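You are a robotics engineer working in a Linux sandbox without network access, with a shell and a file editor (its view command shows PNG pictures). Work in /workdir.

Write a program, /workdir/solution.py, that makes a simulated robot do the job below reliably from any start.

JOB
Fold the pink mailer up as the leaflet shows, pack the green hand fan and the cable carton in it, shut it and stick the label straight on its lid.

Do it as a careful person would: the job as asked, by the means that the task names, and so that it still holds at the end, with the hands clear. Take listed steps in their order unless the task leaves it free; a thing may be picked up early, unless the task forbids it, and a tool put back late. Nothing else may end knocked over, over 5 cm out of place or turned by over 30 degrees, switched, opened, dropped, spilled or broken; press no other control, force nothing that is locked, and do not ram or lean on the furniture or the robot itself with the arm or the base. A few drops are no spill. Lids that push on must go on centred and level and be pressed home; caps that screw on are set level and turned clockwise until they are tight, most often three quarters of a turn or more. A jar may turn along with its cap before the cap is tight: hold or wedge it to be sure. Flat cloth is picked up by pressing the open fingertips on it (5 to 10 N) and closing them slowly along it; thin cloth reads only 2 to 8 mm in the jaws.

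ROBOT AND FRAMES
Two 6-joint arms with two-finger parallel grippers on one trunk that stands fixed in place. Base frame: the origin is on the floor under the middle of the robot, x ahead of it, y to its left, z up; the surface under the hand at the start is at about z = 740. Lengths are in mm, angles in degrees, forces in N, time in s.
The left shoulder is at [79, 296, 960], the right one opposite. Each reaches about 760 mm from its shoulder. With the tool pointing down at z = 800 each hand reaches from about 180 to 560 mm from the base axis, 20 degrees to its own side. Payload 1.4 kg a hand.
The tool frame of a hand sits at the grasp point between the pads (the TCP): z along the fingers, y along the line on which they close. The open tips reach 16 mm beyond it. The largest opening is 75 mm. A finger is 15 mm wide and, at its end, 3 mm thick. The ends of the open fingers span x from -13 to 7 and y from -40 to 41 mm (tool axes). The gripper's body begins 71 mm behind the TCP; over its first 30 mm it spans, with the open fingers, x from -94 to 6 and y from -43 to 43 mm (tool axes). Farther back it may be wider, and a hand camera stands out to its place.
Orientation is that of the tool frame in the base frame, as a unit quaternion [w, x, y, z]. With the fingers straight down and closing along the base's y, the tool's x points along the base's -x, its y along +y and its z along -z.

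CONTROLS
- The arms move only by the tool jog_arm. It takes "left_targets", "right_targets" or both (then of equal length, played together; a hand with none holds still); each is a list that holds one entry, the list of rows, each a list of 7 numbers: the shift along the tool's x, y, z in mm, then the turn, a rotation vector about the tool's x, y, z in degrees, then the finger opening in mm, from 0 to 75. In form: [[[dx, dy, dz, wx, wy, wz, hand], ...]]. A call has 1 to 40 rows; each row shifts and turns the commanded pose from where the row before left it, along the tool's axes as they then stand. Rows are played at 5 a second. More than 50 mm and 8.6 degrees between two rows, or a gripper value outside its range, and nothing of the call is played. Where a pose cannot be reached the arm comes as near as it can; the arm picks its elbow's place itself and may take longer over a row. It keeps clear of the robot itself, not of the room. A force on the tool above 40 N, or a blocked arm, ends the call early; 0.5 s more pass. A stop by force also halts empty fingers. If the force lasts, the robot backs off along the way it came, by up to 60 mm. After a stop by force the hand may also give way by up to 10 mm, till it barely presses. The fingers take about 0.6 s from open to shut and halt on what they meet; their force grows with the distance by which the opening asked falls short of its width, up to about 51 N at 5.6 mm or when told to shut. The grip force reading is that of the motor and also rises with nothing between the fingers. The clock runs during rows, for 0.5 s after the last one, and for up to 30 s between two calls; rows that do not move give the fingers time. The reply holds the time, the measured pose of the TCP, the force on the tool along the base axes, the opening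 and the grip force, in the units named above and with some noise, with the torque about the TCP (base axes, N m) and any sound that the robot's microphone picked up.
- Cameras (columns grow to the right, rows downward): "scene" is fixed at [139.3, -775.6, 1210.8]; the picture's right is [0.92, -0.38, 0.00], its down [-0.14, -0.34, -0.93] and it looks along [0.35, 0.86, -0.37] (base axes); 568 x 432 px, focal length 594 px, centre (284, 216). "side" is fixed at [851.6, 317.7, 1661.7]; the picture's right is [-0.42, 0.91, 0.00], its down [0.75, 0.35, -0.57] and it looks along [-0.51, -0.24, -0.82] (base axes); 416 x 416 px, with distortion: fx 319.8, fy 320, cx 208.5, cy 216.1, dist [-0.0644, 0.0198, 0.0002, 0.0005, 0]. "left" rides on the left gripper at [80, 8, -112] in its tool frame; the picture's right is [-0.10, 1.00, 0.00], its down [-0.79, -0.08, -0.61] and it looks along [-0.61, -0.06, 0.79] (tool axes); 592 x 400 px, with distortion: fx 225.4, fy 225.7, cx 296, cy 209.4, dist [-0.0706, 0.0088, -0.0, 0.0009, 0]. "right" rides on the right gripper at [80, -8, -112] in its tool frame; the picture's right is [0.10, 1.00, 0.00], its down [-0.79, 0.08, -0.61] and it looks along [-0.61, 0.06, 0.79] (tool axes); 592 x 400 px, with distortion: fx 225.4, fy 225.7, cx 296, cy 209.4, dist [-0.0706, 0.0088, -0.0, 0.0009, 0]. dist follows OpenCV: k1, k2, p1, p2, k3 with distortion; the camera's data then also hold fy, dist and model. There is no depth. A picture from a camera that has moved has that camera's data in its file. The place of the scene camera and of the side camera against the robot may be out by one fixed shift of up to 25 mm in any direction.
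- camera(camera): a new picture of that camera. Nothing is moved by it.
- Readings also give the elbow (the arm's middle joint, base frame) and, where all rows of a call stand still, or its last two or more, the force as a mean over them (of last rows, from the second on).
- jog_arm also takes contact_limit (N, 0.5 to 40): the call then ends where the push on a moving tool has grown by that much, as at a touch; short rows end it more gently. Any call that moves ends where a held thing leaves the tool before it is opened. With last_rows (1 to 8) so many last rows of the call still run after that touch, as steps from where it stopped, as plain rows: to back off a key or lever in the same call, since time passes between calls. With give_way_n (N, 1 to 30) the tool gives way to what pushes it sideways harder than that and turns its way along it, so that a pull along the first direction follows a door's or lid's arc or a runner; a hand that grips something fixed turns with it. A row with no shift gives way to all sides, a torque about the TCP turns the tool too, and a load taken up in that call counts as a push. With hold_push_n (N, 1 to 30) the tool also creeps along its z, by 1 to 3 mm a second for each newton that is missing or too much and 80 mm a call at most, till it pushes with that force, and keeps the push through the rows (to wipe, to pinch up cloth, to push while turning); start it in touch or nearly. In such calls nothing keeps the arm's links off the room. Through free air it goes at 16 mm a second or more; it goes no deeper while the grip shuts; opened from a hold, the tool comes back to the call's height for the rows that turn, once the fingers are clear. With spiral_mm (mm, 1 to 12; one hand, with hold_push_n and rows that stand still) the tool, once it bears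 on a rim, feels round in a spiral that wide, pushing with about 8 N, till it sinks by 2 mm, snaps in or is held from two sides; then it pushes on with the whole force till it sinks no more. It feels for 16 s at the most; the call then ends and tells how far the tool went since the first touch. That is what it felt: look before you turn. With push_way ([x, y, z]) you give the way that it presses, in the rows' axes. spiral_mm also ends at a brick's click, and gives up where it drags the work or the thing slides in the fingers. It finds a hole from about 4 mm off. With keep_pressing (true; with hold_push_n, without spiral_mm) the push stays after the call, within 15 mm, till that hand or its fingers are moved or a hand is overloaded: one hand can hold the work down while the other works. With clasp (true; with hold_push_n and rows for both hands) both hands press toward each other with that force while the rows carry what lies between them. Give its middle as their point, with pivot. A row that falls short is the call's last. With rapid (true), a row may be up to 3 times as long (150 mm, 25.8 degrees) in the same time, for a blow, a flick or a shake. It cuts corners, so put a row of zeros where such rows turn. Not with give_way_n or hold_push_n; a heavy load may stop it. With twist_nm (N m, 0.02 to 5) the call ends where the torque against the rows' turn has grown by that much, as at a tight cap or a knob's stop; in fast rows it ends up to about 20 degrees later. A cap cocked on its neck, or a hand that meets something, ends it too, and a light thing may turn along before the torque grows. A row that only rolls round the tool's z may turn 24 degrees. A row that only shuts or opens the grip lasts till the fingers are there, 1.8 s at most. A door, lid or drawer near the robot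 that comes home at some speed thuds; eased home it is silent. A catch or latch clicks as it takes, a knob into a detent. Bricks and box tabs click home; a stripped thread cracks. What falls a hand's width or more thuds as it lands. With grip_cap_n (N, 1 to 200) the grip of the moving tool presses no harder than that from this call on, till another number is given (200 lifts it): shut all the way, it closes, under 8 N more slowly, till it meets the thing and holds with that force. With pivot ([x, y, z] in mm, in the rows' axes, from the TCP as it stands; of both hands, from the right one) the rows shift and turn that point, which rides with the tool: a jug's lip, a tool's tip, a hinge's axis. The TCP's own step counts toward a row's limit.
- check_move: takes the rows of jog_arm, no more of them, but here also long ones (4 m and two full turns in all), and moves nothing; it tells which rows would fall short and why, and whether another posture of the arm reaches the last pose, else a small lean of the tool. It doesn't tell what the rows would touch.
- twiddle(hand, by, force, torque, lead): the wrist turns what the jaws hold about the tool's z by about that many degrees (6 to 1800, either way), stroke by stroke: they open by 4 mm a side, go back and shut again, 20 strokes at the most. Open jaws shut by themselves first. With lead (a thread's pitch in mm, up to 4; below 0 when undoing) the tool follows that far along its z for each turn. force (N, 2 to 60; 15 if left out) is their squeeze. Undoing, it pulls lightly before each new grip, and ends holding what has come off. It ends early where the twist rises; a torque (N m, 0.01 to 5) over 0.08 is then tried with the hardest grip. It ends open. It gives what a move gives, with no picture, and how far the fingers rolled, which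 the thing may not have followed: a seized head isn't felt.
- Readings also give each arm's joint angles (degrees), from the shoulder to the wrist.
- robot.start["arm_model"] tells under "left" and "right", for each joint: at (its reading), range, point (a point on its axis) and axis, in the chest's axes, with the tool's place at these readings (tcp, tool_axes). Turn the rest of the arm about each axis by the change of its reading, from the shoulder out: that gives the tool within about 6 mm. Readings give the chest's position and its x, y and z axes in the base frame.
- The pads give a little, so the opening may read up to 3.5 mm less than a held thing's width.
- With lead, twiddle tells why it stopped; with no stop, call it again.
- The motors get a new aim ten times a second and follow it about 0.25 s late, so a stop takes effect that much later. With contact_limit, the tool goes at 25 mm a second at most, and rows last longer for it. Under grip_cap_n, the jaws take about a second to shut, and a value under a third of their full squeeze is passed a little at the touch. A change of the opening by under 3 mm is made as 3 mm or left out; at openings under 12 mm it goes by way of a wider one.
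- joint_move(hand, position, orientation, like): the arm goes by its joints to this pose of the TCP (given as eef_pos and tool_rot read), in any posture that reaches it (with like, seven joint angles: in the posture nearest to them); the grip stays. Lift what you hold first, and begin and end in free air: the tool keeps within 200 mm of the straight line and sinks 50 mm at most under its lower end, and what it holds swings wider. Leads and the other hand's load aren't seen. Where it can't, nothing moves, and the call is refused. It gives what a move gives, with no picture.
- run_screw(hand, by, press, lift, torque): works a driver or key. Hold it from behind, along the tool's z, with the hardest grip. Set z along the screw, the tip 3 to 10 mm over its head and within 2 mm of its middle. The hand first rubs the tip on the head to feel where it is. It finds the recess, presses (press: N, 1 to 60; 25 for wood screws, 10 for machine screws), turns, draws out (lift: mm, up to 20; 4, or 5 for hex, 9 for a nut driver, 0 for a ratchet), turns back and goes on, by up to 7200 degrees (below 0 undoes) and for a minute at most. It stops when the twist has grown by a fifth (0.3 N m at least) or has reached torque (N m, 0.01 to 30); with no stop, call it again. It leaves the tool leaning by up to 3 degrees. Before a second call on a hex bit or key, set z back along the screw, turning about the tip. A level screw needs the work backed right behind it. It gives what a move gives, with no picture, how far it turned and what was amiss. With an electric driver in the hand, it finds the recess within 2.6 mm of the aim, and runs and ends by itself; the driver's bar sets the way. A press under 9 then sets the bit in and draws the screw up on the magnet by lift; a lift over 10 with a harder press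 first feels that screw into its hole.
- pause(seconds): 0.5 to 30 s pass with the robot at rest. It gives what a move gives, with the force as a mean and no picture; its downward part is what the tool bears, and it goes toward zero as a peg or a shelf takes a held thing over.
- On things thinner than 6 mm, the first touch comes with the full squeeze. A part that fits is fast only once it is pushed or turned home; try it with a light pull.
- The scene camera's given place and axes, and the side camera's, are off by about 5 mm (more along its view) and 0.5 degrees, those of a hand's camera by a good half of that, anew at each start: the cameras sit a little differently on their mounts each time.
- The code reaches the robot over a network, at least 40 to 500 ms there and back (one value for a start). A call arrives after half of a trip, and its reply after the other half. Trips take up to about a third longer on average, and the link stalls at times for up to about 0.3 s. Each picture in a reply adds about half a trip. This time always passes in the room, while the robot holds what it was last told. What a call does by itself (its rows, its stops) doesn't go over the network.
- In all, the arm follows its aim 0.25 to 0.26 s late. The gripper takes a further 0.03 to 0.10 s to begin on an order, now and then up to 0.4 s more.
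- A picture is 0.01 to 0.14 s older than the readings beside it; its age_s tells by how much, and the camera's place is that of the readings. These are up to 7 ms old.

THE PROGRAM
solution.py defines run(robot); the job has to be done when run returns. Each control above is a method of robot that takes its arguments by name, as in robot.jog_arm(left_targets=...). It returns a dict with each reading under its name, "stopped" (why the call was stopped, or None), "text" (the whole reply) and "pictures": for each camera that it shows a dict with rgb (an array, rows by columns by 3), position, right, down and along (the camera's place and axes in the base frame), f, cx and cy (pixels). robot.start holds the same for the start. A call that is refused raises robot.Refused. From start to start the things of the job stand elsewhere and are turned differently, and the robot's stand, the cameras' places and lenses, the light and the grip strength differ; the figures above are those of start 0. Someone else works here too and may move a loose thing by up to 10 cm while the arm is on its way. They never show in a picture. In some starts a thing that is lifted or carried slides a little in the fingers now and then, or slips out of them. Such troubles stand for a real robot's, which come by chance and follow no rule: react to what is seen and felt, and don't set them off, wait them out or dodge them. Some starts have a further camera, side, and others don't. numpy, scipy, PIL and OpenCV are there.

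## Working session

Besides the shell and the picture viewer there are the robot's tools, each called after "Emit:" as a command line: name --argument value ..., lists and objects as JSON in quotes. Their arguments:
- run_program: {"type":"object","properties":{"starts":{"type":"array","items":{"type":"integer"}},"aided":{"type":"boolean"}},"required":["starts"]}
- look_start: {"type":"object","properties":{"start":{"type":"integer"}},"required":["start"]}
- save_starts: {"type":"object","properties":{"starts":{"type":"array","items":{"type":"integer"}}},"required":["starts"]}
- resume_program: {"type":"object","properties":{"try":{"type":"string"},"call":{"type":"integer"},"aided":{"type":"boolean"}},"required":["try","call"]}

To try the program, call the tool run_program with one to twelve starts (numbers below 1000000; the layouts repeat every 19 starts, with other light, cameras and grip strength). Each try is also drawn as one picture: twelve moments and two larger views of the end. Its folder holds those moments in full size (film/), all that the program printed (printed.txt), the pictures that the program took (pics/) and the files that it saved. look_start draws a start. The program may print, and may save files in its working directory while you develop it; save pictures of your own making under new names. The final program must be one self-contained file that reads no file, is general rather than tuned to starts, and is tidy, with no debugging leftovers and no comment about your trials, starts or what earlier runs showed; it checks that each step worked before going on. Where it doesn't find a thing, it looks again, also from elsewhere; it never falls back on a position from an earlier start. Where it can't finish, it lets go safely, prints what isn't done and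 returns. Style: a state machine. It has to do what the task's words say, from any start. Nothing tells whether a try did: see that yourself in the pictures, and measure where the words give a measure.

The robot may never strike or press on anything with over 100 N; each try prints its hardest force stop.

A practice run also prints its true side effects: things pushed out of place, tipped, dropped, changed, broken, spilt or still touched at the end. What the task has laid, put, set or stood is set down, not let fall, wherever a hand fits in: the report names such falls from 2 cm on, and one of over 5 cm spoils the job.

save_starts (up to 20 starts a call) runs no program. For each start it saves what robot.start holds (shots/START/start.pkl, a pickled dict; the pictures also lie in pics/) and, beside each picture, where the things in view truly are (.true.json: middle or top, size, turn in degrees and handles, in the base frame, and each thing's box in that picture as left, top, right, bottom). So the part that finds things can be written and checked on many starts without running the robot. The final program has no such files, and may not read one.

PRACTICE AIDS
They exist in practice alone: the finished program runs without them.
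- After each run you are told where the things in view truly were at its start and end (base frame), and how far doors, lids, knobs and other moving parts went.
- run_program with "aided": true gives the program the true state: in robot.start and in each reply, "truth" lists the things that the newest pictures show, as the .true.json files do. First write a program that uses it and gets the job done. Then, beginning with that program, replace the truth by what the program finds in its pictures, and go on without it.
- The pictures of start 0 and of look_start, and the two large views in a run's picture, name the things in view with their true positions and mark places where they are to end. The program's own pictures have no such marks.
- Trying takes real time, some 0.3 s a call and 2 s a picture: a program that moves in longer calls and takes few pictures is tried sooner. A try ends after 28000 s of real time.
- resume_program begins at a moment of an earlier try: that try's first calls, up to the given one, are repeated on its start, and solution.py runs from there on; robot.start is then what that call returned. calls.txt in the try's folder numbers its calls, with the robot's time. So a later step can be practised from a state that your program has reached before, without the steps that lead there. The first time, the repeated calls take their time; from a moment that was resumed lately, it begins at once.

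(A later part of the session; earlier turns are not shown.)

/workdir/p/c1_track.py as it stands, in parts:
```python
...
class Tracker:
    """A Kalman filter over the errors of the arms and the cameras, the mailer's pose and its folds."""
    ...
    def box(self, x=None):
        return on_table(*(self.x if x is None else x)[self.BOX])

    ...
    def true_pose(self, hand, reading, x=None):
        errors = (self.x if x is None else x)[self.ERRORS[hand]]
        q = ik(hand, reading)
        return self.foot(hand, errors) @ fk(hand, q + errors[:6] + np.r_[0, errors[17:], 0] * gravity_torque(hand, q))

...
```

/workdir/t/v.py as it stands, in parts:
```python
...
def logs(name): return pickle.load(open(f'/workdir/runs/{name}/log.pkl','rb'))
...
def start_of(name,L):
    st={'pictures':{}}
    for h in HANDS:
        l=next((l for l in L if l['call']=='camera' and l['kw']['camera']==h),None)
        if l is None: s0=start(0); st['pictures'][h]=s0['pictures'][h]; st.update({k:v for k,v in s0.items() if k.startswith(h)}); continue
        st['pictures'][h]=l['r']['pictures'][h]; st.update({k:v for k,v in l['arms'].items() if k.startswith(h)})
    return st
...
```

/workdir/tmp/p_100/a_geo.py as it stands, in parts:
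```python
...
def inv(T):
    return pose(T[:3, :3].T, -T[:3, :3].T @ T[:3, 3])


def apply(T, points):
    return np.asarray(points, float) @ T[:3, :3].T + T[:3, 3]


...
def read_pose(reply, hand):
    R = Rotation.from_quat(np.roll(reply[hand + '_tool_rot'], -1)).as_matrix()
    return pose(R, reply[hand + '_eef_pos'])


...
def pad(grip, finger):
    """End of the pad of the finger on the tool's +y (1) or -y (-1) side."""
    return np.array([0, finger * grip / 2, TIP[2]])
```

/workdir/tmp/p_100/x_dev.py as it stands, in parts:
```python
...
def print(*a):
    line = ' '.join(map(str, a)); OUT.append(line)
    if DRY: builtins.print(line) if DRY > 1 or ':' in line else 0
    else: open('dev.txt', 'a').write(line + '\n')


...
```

```bash
cd /workdir; cat tmp/e2.py; sed -n '/^class Way/,/^# -----/p' p/a_geo.py | head -90; cat t/dry.py | head -70
```

```text
RESUME=True; GUARD=False
def EXP(j):
    arms=j.arms
    def lab(tag): print(tag, j.robot.thing('label'), 'w',arms.width('right'), apply(inv(j.box)@arms.where('right'),TIP).round())
    j.goto('left', on_label(35, 0).moved(shift(z=25)))
    j.do('left', [on_label(35, 0), on_label(35, 0, 8)], 8); lab('pressed')
    base=j.tracker.true_pose('right', arms.aim['right'])
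    def chk(tag,g):
        for steps in ([(-15,0,2),(-40,0,8)],[(-15,0,0),(-40,0,0)],[(-15,0,-2),(-40,0,-4)],[(0,0,20)]):
            free=Way(base@shift(y=-4),g); rows=arms.rows({'right':[(arms.aim_for('right',free.moved(shift(*j.box[:3,:3]@s))),g) for s in steps]},5)
            print(tag,steps,j.robot.robot.check_move(**arms.targets(rows))['text'][:120])
    chk('shut',0)
    j.do('left', [on_label(35, 0), on_label(35, 0).moved(shift(z=14))]); lab('lifted')
    j.do('left', [on_label(X, Y, force).moved(shift(z=z)) for X,Y in ((33,33),(33,-33)) for z, force in ((14, 0), (0, 0), (0, 7), (0, 7), (0, 0), (14, 0))], 10); lab('tacked')
    j.do('left', [on_label(35, 0).moved(shift(z=14)), on_label(35, 0), on_label(35, 0, 8)], 8)
    for g in (10,16):
        arms.follow({'right':[Way(base@shift(y=-4),g)]*4},5); lab(f'open{g}'); chk(f'open{g}',g)
    j.do('left', [on_label(35, 0), on_label(35, 0).moved(shift(z=40))]); j.goto('left',OVER_LID); j.view('left'); lab('left off')
    free=Way(base@shift(y=-4),10)
    for s in ((-8,0,1),(-15,0,2),(-25,0,4),(-40,0,8),(-45,0,35)):
        arms.follow({'right':[free.moved(shift(*j.box[:3,:3]@s))]},5); lab(str(s))
    j.view('left'); j.pinch=None
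    return work(j,'press_label')
class Way(NamedTuple):
    """A tool pose and finger opening, perhaps with a force to exert at a point."""
    pose: np.ndarray
    grip: float = 0.
    point: np.ndarray = np.zeros(3)
    force: np.ndarray = np.zeros(3)

    def moved(self, T):
        return Way(T @ self.pose, self.grip, apply(T, self.point), T[:3, :3] @ self.force)

    def backed(self, mm):
        return Way(self.pose @ shift(z=-mm), self.grip)

    def gripping(self, grip):
        return self._replace(grip=grip)

    def pushing(self, *force):
        return self._replace(force=np.array(force, float))

    def mirrored(self):
        M = np.diag([1., -1, 1, 1])
        return Way(M @ self.pose @ M, self.grip, self.point * [1, -1, 1], self.force * [1, -1, 1])


def way(point, R, grip=0., at=TIP, force=(0, 0, 0)):
    """The way that puts the tool's own point `at` on the given point."""
    point = np.array(point, float)
    return Way(pose(R, point - R @ np.array(at, float)), grip, point, np.array(force, float))


def toward(a, b, n):
    """Ways that lead from a to b in so many steps, the opening and the force with them."""
    return [Way(blend(a.pose, b.pose, t), *(u + t * (v - u) for u, v in zip(a[1:], b[1:]))) for t in np.arange(1, n + 1) / n]


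def pad(grip, finger):
    """End of the pad of the finger on the tool's +y (1) or -y (-1) side."""
    return np.array([0, finger * grip / 2, TIP[2]])

"usage: dry.py layouts [verbose]; kinematic run of the whole job with true places"
import sys,pickle,os,builtins
sys.path.insert(0,'/workdir/t'); import data as T, numpy as np, time
g={'__name__':'sol'}; exec(compile(open(os.environ.get('SOL','/workdir/solution.py')).read(),'solution.py','exec'),g); g['DRY']=2 if len(sys.argv)>2 else 1; g['RESUME']=False; g['STOP']=os.environ.get('STOP'); g['TRIES']=1; worst={}
class Fake:
    Refused=KeyboardInterrupt
    def __init__(s,n): s.start=T.start(n); s.start.pop('truth',0); s.t=0; s.last={}; s.w={}
    def __getattr__(s,k):
        def call(**kw):
            if k=='check_move': return dict(text='every row is in reach')
            j=s.job; r=dict(s.start,stopped=None,text='time: 0',truth=[]); s.t+=.5+.2*max([len(v[0]) for a,v in kw.items() if a.endswith('targets')],default=0); r['time_s']=s.t
            for h in T.HANDS:
                A=j.arms.aim[h]
                for x in kw.get(h+'_targets',[[]])[0]: A=A@T.pose(T.from_rotvec(x[3:6]),x[:3])
                A=s.last.get(h,A); gr=kw[h+'_targets'][0][-1][6] if h+'_targets' in kw else j.arms.grip[h]; r[h+'_eef_pos']=A[:3,3]; r[h+'_tool_rot']=np.roll(T.Rotation.from_matrix(A[:3,:3]).as_quat(),1); r[h+'_width']=max(gr,s.w.get(h,8.5))
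            j.arms.clicks+=2
            return r
        return call
D=g['Dev']; J=g['Job']; init=D.__init__
def init2(s,r): fake.job=s; init(s,r)
D.__init__=init2
follow=g['Arms'].follow; travel=g['Arms'].travel; true={}
def follow2(s,ways,*a,**k):
    f=sys._getframe(1)
    while f.f_code.co_name in('do','follow2'): f=f.f_back
    name=f.f_code.co_name; j=fake.job; w=worst.setdefault(name,dict(lim=(99,),hand=(99,),plate=(99,),goods=(99,),feeder=(99,),q1=(99,),lean=(99,)))
    for i in range(min(map(len,ways.values()))):
        for h in ways: true[h]=(ways[h][i].pose,ways[h][i].grip)
        B={h:T.arm_balls(h,T.ik(h,true.get(h,(s.where(h),))[0]),true.get(h,(0,s.grip[h]))[1]) for h in T.HANDS}
        w['hand']=min(w['hand'],(T.clearances(*B['left'],[],B['right']).min(),))
        for h in ways:
            q=T.ik(h,s.aim_for(h,ways[h][i])); w['lim']=min(w['lim'],(T.joint_margin(q),h[0],str(q.round())))
            w['q1']=min(w['q1'],(74-q[1],h[0])); C=s.tracker.command(h,ways[h][i].pose); w['lean']=min(w['lean'],(-T.norm(T.to_rotvec((T.inv(C)@g['within_reach'](h,C))[:3,:3])),h[0]))
            w['plate']=min(w['plate'],(T.clearances(*T.arm_balls(h,q,ways[h][i].grip),T.FURNITURE[1:]).min(),h[0]))
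            gaps=T.clearances(*B[h],j.surroundings()[5:])[0]
            if name not in('peel_label',): w['feeder']=min(w['feeder'],(gaps[0],h[0]))
            if name not in('pick','pull','put') and len(gaps)>1: w['goods']=min(w['goods'],(gaps[1:].min(),h[0]))
    for h in ways: fake.last[h]=s.tracker.command(h,ways[h][-1].pose)
    follow(s,ways,*a,**k)
def travel2(s,h,w,*a,**k):
    fake.last.pop(h,0); true.pop(h,0); t=time.time()
    try: travel(s,h,w,*a,**k)
    except g['Trouble']:
        pickle.dump((h,T.ik(h,s.where(h)),T.ik(h,w.pose),max(w.grip,s.grip[h]),s.load[h],[tuple(b) for b in a[0]],s.balls(T.OTHER[h])),open(f'/workdir/tmp/fail{N}.pkl','wb')); raise
    if time.time()-t>8: print('slow plan %.0f s'%(time.time()-t),sys._getframe(2).f_code.co_name)
g['Arms'].follow=follow2; g['Arms'].travel=travel2
D.look=D.find_mailer=D.sight=D.recover=lambda s,*a,**k:None; D.views=lambda s,*a:[]
def check(s,h):
    for k,v in s.expected.items(): s.tracker.expect(k,v)
D.lag=lambda s,h:0
D.check=check
pick=J.pick
def pick2(s,name,grasp): fake.w['left']=g['GOODS'][name].width; pick(s,name,grasp); fake.w["left"]=8.5
J.pick=pick2
D.locate=lambda s,n,*a:T.shift(x=-125)@s.things[n]
g['fit_label']=lambda p,c,guess,*a:(guess,60); g['fit_goods']=lambda t,v,n,guess:(guess,1)
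D.in_box=lambda s,n:s.goto('left',g['OVER_BOX']) or True
class V:
    def __init__(s,n): s.name=n; s.pic=fake.start['pictures'][n]; s.white=np.ones(s.pic['rgb'].shape[:2])
D.view=lambda s,n:V(n)
def survey(s):
    t=s.tracker; rng=np.random.default_rng(N+RAND); tr=T.truth(N); b=tr['pink mailer']; t.place([*b['centre'][:2],T.wrap(b['yaw']+90)],3); at=lambda k,a,z=0:T.on_table(*tr[k]['centre'][:2],tr[k]['yaw']+a,z)
    views=[g['View'](k,p,fake.start) for k,p in fake.start['pictures'].items()]
    for w in [g['LOOKOUTS'][0],*g['CLOSE_LOOKS'],g['LOOKOUTS'][1]]:
        for h in sorted(T.HANDS,key=lambda h:-T.SIDE[h]*s.arms.reading(h)[1,3]): s.arms.travel(h,g['sided'](h,w),s.surroundings())
    s.things={'fan':at('green hand fan',90),'carton':at('cable carton',0)}; s.feeder=at('label',90,75); s.plan_work(views)
    if RAND:
        for h in T.HANDS: t.x[t.ERRORS[h]]+=rng.normal(0,1,21)*np.sqrt(np.diag(t.P))[t.ERRORS[h]]
    s.rng=rng; return 'clear_table'
J.survey=survey; RAND=int(os.environ.get('RAND',0)); drag=J.drag
```

```bash
cd /workdir; cat t/grip3.py; grep -n "def expect" -A12 p/c1_track.py; grep -n "def lock" -A8 p/c1_track.py;  grep -n "def choose" -A14 p/c1_track.py; cat p/b_mailer.py | sed -n 1,76p
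```

```text
from v import *
import glob,json
exec(''.join(open(f).read() for f in sorted(glob.glob('/workdir/p/[a-k]*_*.py'))))
def m(ws):
    Q=np.array([ik('right',w.pose) for w in ws]); mm=joint_margin(Q).min()
    return mm if mm<0 else min(mm,clearances(*arm_balls('right',Q,32),FURNITURE)[:,1:].min()-12)
for name,P in (('plain',label_pinch),('mirror',lambda t,s,g=0:label_pinch(t,-s,g).mirrored())):
  print(name)
  for tilt in (32,40):
    for sw in range(-48,37,12):
        f=[m([P(tilt,sw,32).moved(F@shift(x=x)) for x in (-40,0)]+[P(tilt,sw).moved(peeled(F,0,75))]) for F in (on_table(479,-373,36,75),on_table(469,-449,23,75),on_table(629,-447,20,75),on_table(452,-356,-11,75))]
        l=[m([P(tilt,sw).moved(shift(z=z)@B@ON_LID) for z in (0,60)]) for B in (on_table(375,95,0),on_table(375,10,0),on_table(400,0,12),on_table(400,-40,24))]
        print(tilt,sw,np.maximum(f,-99).round(),np.maximum(l,-99).round())
142:    def expect(self, hinge, angle, spread=6.):
143-        self.loosen(self.index(hinge), spread, angle)
144-
145-    def doubt(self, hinge):
146-        return self.P[self.index(hinge), self.index(hinge)] ** .5
147-
148-    def lock(self, angles):
149-        """These folds are now held fast by others."""
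150-        for hinge, angle in angles.items():
151-            self.expect(hinge, angle, 1)
152-        self.locked |= set(angles)
153-
154-    def drift(self):
148:    def lock(self, angles):
149-        """These folds are now held fast by others."""
150-        for hinge, angle in angles.items():
151-            self.expect(hinge, angle, 1)
152-        self.locked |= set(angles)
153-
154-    def drift(self):
155-        """The mailer may have slid a little, and what stands off the table may have given way."""
156-        spread = np.zeros(len(self.x))
221:    def choose(self, views, options):
222-        """Which of some sets of fold angles lets the mailer cover the most pink."""
223-        covered = self.cover(views)
224-        return max(options, key=lambda angles: covered(np.r_[self.x[:self.FOLDS.start], list({**self.angles(), **angles}.values())]))
225-
226-    def scan(self, views, hinge, low, high):
227-        """Try a range of angles of a fold, in case it is far from where it was expected."""
228-        covered, i = self.cover(views), self.index(hinge)
229-        turns = [0, *np.arange(low, high, 3.) - self.x[i]]
230-        scores = [covered(self.x + turn * (np.arange(len(self.x)) == i)) - 20 * abs(turn) for turn in turns]
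231-        self.x[i] += turns[np.argmax(scores)]
232-        return self.x[i]
233-
234-    def search(self, views, reach):
235-        """The place where the mailer covers the most pink, so far around where it was."""

# ---------------------------------------------------------------- the mailer

CARD = 3.


class Panel(NamedTuple):
    """A flat part of the blank; a positive angle folds it up about its hinge."""
    parent: str
    hinge: np.ndarray
    axis: np.ndarray
    outline: np.ndarray
    folds: tuple


def make_panels():
    panels = {}

    def add(name, parent, hinge, axis, outline, folds):
        panels[name] = Panel(parent, np.array([*hinge, CARD / 2]), np.array([*axis, 0.]),
                             np.array(outline, float), folds)

    def both(half):
        return half + [(x, -y) for x, y in half[::-1]]

    add('base', '', (0, 0), (0, 1), both([(-61.5, 113.3), (61.5, 113.3)]), (0, 1, 2, 3))
    add('front', 'base', (-61.5, 0), (0, 1),
        both([(-126, 4), (-130, 9), (-136.5, 10.7), (-136.5, 110), (-61.5, 110)]), (3, 4, 5))
    add('back', 'base', (61.5, 0), (0, -1), both([(61.5, 110), (136.5, 110)]), (0, 1, 2, 3))
    add('lid', 'back', (136.5, 0), (0, -1), both([(136.5, 102), (256.5, 102)]), (0, 1, 2, 3))
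    add('tuck', 'lid', (256.5, 0), (0, -1),
        both([(256.5, 97.6), (305, 97.6), (314, 95.8), (320, 91.5), (324, 85.5), (325.8, 77)]), (11,))
    ear = [(64.3, 110), (64.3, 164), (67, 167), (118.5, 167), (132, 143), (134.5, 110)]
    wing = [(139, 102), (139.5, 112), (143, 122), (154.6, 139.3), (174.3, 156.7), (191, 168),
            (228.5, 168), (250, 102)]
    outer = [(-63.2, 113.3), (-63.2, 188.3), (63.2, 188.3), (63.2, 113.3)]
    top = [(-59.3, 188.3), (-59.3, 195.3), (59.3, 195.3), (59.3, 188.3)]
    inner = [(-59.2, 195.3), (-56.4, 267), (-44, 267), (-42, 270), (-22, 270), (-20, 267),
             (20, 267), (22, 270), (42, 270), (44, 267), (56.4, 267), (59.2, 195.3)]
    for hand, s in SIDE.items():
        for name, parent, outline, folds in (
                ('front ear', 'front', [(-x, y) for x, y in ear], (5,)),
                ('back ear', 'back', ear, (5,)),
                ('wing', 'lid', wing, (7,)),
                ('outer', 'base', outer, (1, 3)),
                ('top', f'{hand} outer', top, (1, 3)),
                ('inner', f'{hand} top', inner, (11,))):
            add(f'{hand} {name}', parent, (0, s * outline[0][1]), (s, 0),
                [(x, s * y) for x, y in outline], folds)
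    return panels


PANELS = make_panels()
HINGES = list(PANELS)[1:]
FLAT = dict.fromkeys(HINGES, 0.)
SLIPPED = {'outer': 0, 'top': 40, 'inner': 2}
RAISED = {'outer': 45, 'top': 18, 'inner': 9}
HALF_ROLLED = {'outer': 50, 'top': 40, 'inner': 68}
ROLLED = {'outer': 90, 'top': 89, 'inner': 91, 'front ear': 90, 'back ear': 90}
OPEN_BOX = {**FLAT, 'front': 88, 'back': 88, **{f'{hand} {panel}': angle for hand in HANDS for panel, angle in ROLLED.items()}}


def panel_poses(base, angles):
    """Pose of every panel's flat coordinates."""
    poses = {'base': base}
    for name in HINGES:
        panel = PANELS[name]
        R = from_rotvec(panel.axis * angles[name])
        poses[name] = poses[panel.parent] @ pose(R, panel.hinge - R @ panel.hinge)
    return poses


def lineage(name):
    """The hinges between a panel and the base."""
    return [] if name == 'base' else [name] + lineage(PANELS[name].parent)
```

```bash
cd /workdir; grep -n "" runs/100_start78/dev.txt | sed -n 1,200p | grep -n -i -A14 "== roll_right" | cut -c1-220 | head -60; cat t/tr.py
```

```text
44:44:#168 == roll_right_side t=337 front=87/86 back=85/86 Lfe=-9/-9 Lbe=-13/-12 Lwin=24/23 Rfe=78/78? Rbe=81/81 box[384.  26.  -1.] err[-11.3   5.    0. ]
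45-45:  weak 178 sc105/108 si137/220 ri177/192
46-46:#178 check Rtop=15/14 Rinn=1/3 box[384.  26.  -1.] err[-11.7   5.    0.1]
47-47:roll_right_side: the tabs of the right side wall have not clicked
48-48:  at 185 ['state', 'roll_right_side', 'roll_side', 'lock_side', 'do', 'follow', 'play'] w 0.0 30.1
49-49:#189 trouble front=86/85 back=85/86? Lfe=-8/-9 Lbe=-13/-12 Lwin=23/23? Rfe=35/78 Rbe=35/81 Rtop=16/14 box[384.  26.  -1.] err[-11.2   5.3   0. ]
50-50:  find 846 862 [-0.4 -0.1 -0. ]
51-51:#201 check Rout=2/0? Rtop=11/14 Rinn=2/1 box[384.  26.  -1.] err[-11.9   4.5   0. ]
52-52:  VISION Rfe 32 is 78
53-53:  VISION Rbe 61 is 81
54-54:#201 recovered front=86/85? back=86/86? Lfe=-9/-9 Lbe=-12/-12 Lwin=24/23 Rfe=32/78 Rbe=61/81 Rtop=11/14 box[384.  26.  -1.] err[-11.9   4.5   0. ]
55:55:#201 == roll_right_side t=390 front=86/85? back=86/86? Lfe=-9/-9 Lbe=-12/-12 Lwin=24/23 Rfe=32/78 Rbe=61/81 Rtop=11/14 box[384.  26.  -1.] err[-11.9   4.5   0. ]
56-56:#201 == fold_right_ears t=390 front=86/85? back=86/86? Lfe=-9/-9 Lbe=-12/-12 Lwin=24/23 Rfe=32/78 Rbe=61/81 Rtop=11/14 box[384.  26.  -1.] err[-11.9   4.5   0. ]
57-57:  weak 212 sc80/112 si108/229 ri261/282
58-58:#212 check Rbe=84/83 back=75/75 box[384.  26.  -1.] err[-11.6   4.9   0.1]
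59-59:  VISION Rfe 54 is 66
60-60:  weak 219 sc152/172 si104/185 ri131/150
61-61:#219 check Rfe=81/82 front=71/71 box[384.  26.  -1.] err[-12.3   6.    0.1]
62-62:#219 == right_walls t=422 front=71/71 back=75/75 Lfe=-7/-9 Lbe=-13/-12 Lwin=22/23? Rfe=81/82 Rbe=83/83 Rtop=12/14 box[384.  26.  -1.] err[-12.3   6.    0.1]
63-63:  weak 229 sc190/205 si138/218 ri132/155
64-64:#229 check front=87/86 back=85/86 box[384.  26.  -1.] err[-11.6   5.3   0.1]
65:65:#229 == roll_right_side t=455 front=87/86 back=85/86 Lfe=-8/-9 Lbe=-13/-12 Lwin=24/23 Rfe=81/82? Rbe=84/83 Rtop=12/14? box[384.  26.  -1.] err[-11.6   5.3   0.1]
66-66:  NOTE 238 ['heard: click, click']
67-67:#240 == flatten_wing t=496 Lfe=-8/-9 Lbe=-13/-12 Lwin=24/23? box[385.  27.  -1.] err[-12.4   4.3   0.1]
68-68:#250 check Lwin=-3/-3 box[385.  26.  -1.] err[-14.1   3.4   0.2]
69-69:#250 == fold_left_ears t=515 Lfe=-9/-9 Lbe=-14/-12 box[385.  26.  -1.] err[-14.1   3.4   0.2]
70-70:  weak 257 sc158/165 si136/254 le166/189
71-71:#257 check Lbe=78/77 box[384.  26.   0.] err[-12.3   5.2  -0.5]
72-72:#264 check Lfe=78/79 box[384.  26.   0.] err[-13.1   4.4  -0.4]
73-73:#264 == roll_left_side t=542 Lfe=78/79 Lbe=77/77 box[384.  26.   0.] err[-13.1   4.4  -0.4]
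74-74:#274 check Ltop=8/7 Linn=-2/0 box[384.  22.   0.] err[-13.    5.2  -0.5]
75-75:  weak 284 sc162/167 si177/257 le109/126
76-76:#284 check Ltop=12/12 Linn=1/1 box[383.  22.   0.] err[-12.2   4.7  -0.5]
77-77:  NOTE 292 ['heard: click, click']
78-78:#294 == pack t=610 Lwin=-3/-3 box[384.  21.  -1.] err[-13.2   3.4   0.7]
79-79:sight fan 0.84 [-4.  0.]
"usage: tr.py run:start first last hinges [hand]: per-call true angles, tip in the box frame as read and as aimed"
from v import *
def trace(name,a,b,hs,hand=None,cams=False):
    L=logs(name.replace(':','_start')); t=Tracker(start_of(name,L))
    for l in L:
        if a<=l['n']<=b and (l['call']!='camera' or cams):
            t.x=l['x']; r=l['r'] if l['call']!='camera' else l['arms']; s=f"{l['n']} {l['stack'][-3] if l['call']=='jog_arm' and len(l['stack'])>2 else l['call']:8.8} "+' '.join(f"{k}={l['ang'][LONG[k]]:.0f}{'' if LONG[k] in l['seen'] else '?'}" for k in hs)
            for h in [hand] if hand else [h for h in HANDS if h+'_targets' in l['kw']]:
                W=inv(t.box())@t.true_pose(h,read_pose(r,h)); Aim=inv(t.box())@t.true_pose(h,l['aim'][h]); f=np.array(r[h+'_ft_force'])
                s+=f" | {h[0]} tip{apply(W,TIP).round().astype(int)} aim{apply(Aim,TIP).round().astype(int)} w{r[h+'_width']:.1f} F{f.round().astype(int)}"
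            tb=l['tbox']; print(s+(f" box{tb[0]:.0f},{tb[1]:.0f},{tb[3]:.0f}"+(f' tilt{tb[4]}' if tb[4]>1 else '') if tb else '')+(' CLICK' if 'click' in l['r'].get('text','') else ''))
if __name__=='__main__': trace(sys.argv[1],int(sys.argv[2]),int(sys.argv[3]),sys.argv[4].split(','),*sys.argv[5:])
```

```bash
cd /workdir/t; python3 tr.py 100:78 168 186 Rout,Rtop,Rinn r 2>&1 | tail -3; python3 tr.py 100:78 168 186 Rout,Rtop,Rinn; python3 tr.py 100:78 229 240 Rout,Rtop,Rinn; python3 tr.py 100:78 284 294 Lout,Ltop,Linn
```

```text
    R = Rotation.from_quat(np.roll(reply[hand + '_tool_rot'], -1)).as_matrix()
                                   ~~~~~^^^^^^^^^^^^^^^^^^^^
KeyError: 'r_tool_rot'
169 goto     Rout=-0 Rtop=1 Rinn=0 | r tip[  -1 -254   31] aim[   0 -253   32] w50.5 F[2 0 0] box384,26,-1
171 do       Rout=-0 Rtop=1 Rinn=0 | r tip[  -1 -238    7] aim[   0 -207    9] w51.1 F[ 0 -7  4] box384,26,-1
172 do       Rout=0 Rtop=1 Rinn=0 | r tip[  -1 -238    8] aim[   2 -206   16] w51.1 F[ 0 -7  0] box384,26,-1
173 do       Rout=1 Rtop=1 Rinn=0 | r tip[  -1 -238   10] aim[   3 -205   23] w51.1 F[ 0 -7  0] box384,26,-1
174 do       Rout=1 Rtop=35 Rinn=16 | r tip[  -2 -211   66] aim[   0 -194   71] w50.8 F[ 0 -3  1] box384,26,-1
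175 do       Rout=0 Rtop=14 Rinn=3 | r tip[  -2 -252   58] aim[   0 -252   62] w50.5 F[ 0  0 -1] box384,26,-1
179 goto     Rout=0 Rtop=14 Rinn=3 | r tip[  -8 -288   31] aim[  -8 -286   30] w0.0 F[-2  1  2] box384,26,-1
181 do       Rout=-0 Rtop=14? Rinn=3? | r tip[ -8 -78 114] aim[ -8 -76 114] w0.0 F[-2 -2  0] box384,26,-1
182 do       Rout=-0 Rtop=14 Rinn=3? | r tip[-14 -94  66] aim[-14 -92  66] w75.0 F[1 0 1] box384,26,-1
183 do       Rout=0 Rtop=14 Rinn=1 | r tip[ -11 -106   18] aim[ -12 -106   16] w30.1 F[0 1 3] box384,26,-1
184 do       Rout=0 Rtop=14 Rinn=1 | r tip[   0 -112   18] aim[   2 -110   18] w2.2 F[-1  0  0] box384,26,-1
185 do       Rout=0 Rtop=14 Rinn=1? | r tip[  -9 -114   93] aim[  -8 -110   98] w30.1 F[-3 -2 -2] box384,26,-1
230 goto     Rout=-0 Rtop=14 Rinn=1 | r tip[  -8 -285   29] aim[  -8 -286   30] w0.0 F[0 1 1] box384,26,-1
232 do       Rout=90 Rtop=35 Rinn=11 | r tip[ -6 -82 112] aim[ -8 -76 114] w0.0 F[-2 -3  0] box384,26,-1
233 do       Rout=90 Rtop=81 Rinn=17 | r tip[ -6 -92  72] aim[-14 -92  66] w74.7 F[-1 -3  2] box384,26,-1
234 do       Rout=90 Rtop=91 Rinn=69 | r tip[  -6 -100   22] aim[ -12 -106   16] w30.1 F[-1  1  2] box384,26,-1
235 do       Rout=90 Rtop=69 Rinn=111 | r tip[   0 -110   21] aim[   2 -110   18] w8.7 F[-1  0  2] box385,27,-1
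236 do       Rout=90 Rtop=70 Rinn=108 | r tip[   1 -109   15] aim[   2 -110   13] w12.7 F[-2 -1  4] box385,27,-1
237 do       Rout=90 Rtop=70 Rinn=107 | r tip[  -3 -108   10] aim[ -49 -159  -34] w13.6 F[-2  2 23] box385,27,-1
238 do       Rout=90 Rtop=90 Rinn=90 | r tip[  -6 -110    6] aim[ -58 -168  -39] w12.4 F[ 0  2 25] box385,27,-1 CLICK
239 do       Rout=90 Rtop=90 Rinn=89 | r tip[  -7 -111    4] aim[ -64 -174  -43] w12.4 F[ 0  4 26] box385,27,-1
240 do       Rout=90 Rtop=90 Rinn=89 | r tip[  -9 -112   93] aim[  -8 -110   98] w30.4 F[ 0  0 -3] box385,27,-1
285 goto     Lout=0 Ltop=12 Linn=1 | l tip[ -8 288  32] aim[ -8 286  30] w0.0 F[-3 -2  2] box383,22,0
287 do       Lout=90 Ltop=33 Linn=10 | l tip[ -8  83 115] aim[ -8  76 114] w0.0 F[-1  2  1] box384,22,0
288 do       Lout=90 Ltop=85 Linn=11 | l tip[-8 93 74] aim[-14  92  67] w75.0 F[-2  3  2] box384,22,0
289 do       Lout=90 Ltop=99 Linn=59 | l tip[ -6 101  25] aim[-12 106  16] w30.4 F[ 1 -1  2] box384,21,0
290 do       Lout=90 Ltop=72 Linn=108 | l tip[  0 111  23] aim[  2 110  18] w8.7 F[ 1 -2  0] box384,21,-1
291 do       Lout=90 Ltop=80 Linn=100 | l tip[  1 111  17] aim[  2 110  13] w12.7 F[0 0 0] box384,21,-1
292 do       Lout=90 Ltop=91 Linn=88 | l tip[ -4 111   8] aim[-52 153 -28] w12.4 F[ 0 -2 19] box384,21,-1 CLICK
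293 do       Lout=90 Ltop=92 Linn=88 | l tip[ -6 112   7] aim[-61 160 -33] w12.4 F[-1 -3 23] box384,21,-1
294 do       Lout=90 Ltop=92 Linn=88 | l tip[-11 114  96] aim[ -8 110  98] w30.4 F[ 2  0 -2] box384,21,-1
```

```bash
cd /workdir/t; cat > wing.py <<'E'
from v import *
import glob,sys
for run in sys.argv[1:]:
  for d in sorted(glob.glob(f'/workdir/runs/{run}_start*')):
    name=d.split('/')[-1]
    try: L=logs(name)
    except Exception as e: continue
    t=Tracker(start_of(name,L)); out=[]; cur=[]
    for l in L:
        if 'lift_wing' in l['stack'] and 'lift_edge' in l['stack'] and l['call']=='jog_arm' and l['stack'][-3]=='do':
            t.x=l['x']; r=l['r']; W=inv(t.box())@t.true_pose('left',read_pose(r,'left')); p=apply(W,pad(50,1))
            cur.append(f"{l['ang']['left wing']:.0f}@{p[1]:.0f},{p[2]:.0f}")
            if len(cur)==5: out.append(' '.join(cur)); cur=[]
    print(name, ' | '.join(out))
E
python3 wing.py 100 097
```

```text
100_start76 -0@161,3 0@161,4 0@161,5 10@118,44 10@178,46 | 8@161,5 8@161,5 13@160,11 38@149,36 16@177,36
100_start78 -0@161,3 0@160,4 2@160,6 36@150,41 15@180,47
100_start79 0@161,2 0@161,2 0@161,3 41@148,45 17@179,46
100_start82 0@162,2 0@162,2 0@162,2 38@150,42 16@179,44
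100_start83 -0@161,3 -0@161,4 0@161,4 8@115,40 8@179,46 | 8@161,3 10@161,6 11@160,8 50@140,41 23@177,41
100_start85 -0@162,3 0@162,3 1@162,5 33@153,39 13@180,44 | 13@163,9 13@163,9 15@162,11 40@150,36 17@178,34
100_start86 -0@160,1 0@160,2 2@160,4 37@149,40 15@179,45
100_start88 -0@161,2 0@161,4 0@161,4 38@149,43 16@180,45
100_start89 -0@162,3 -0@162,3 0@162,4 10@123,41 10@178,46 | 10@161,5 13@160,8 13@160,9 44@145,38 19@178,37
100_start90 -0@161,2 0@161,2 2@161,5 37@150,42 15@178,47
100_start91 -0@161,2 0@161,3 0@161,4 33@153,38 12@180,45 | 14@159,7 14@159,8 18@158,11 46@143,39 20@178,35
100_start94 -0@161,3 -0@161,3 -0@102,12 -0@113,40 -0@177,46 | -0@160,2 -0@160,3 -0@160,3 0@110,40 0@177,46 | -0@160,2 -0@160,3 -0@159,6 -0@110,43 -0@176,45 | -0@160,2 -0@160,3 -0@160,4 -0@110,39 -0@175,45 | 0@161,3 0@161,3 0@161,4 -0@110,41 -0@175,44 | -0@160,2 0@160,3 2@159,5 35@150,40 14@178,44
097_start57 -0@162,3 0@162,4 2@162,6 7@114,41 7@177,46 | 7@161,3 8@161,5 10@161,7 45@144,39 20@177,38
097_start58 0@162,3 0@162,4 1@162,5 34@153,40 13@183,46
097_start60 -0@161,1 1@161,3 2@161,6 42@147,45 16@179,47
097_start61 -0@162,2 0@162,2 0@162,3 38@149,43 15@181,43
097_start62 -0@161,2 0@161,2 1@161,3 9@116,42 9@178,45 | 10@160,4 11@160,5 13@159,8 41@146,35 18@177,37
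097_start65 -0@161,4 -0@162,4 0@162,4 35@151,41 12@179,46 | 11@161,7 13@161,9 14@161,10 46@144,41 20@177,36
097_start66 0@162,3 0@162,3 0@162,4 10@119,42 10@177,46 | 10@161,6 11@161,7 12@160,9 42@146,37 18@176,39
097_start68 -0@161,2 -0@161,3 1@161,5 35@151,41 14@179,45
097_start70 0@162,2 -0@161,3 0@161,3 32@153,37 13@180,43
097_start71 0@160,2 0@160,4 -0@123,8 -0@109,40 -0@173,48 | -0@159,2 -0@158,3 0@158,4 -0@109,42 -0@173,47 | -0@159,2 0@159,2 0@159,3 42@144,46 18@177,46
097_start73 -0@161,3 -0@161,5 0@161,5 36@150,42 15@180,45
097_start74 -0@162,3 -0@162,4 1@162,4 41@148,45 17@179,47
```

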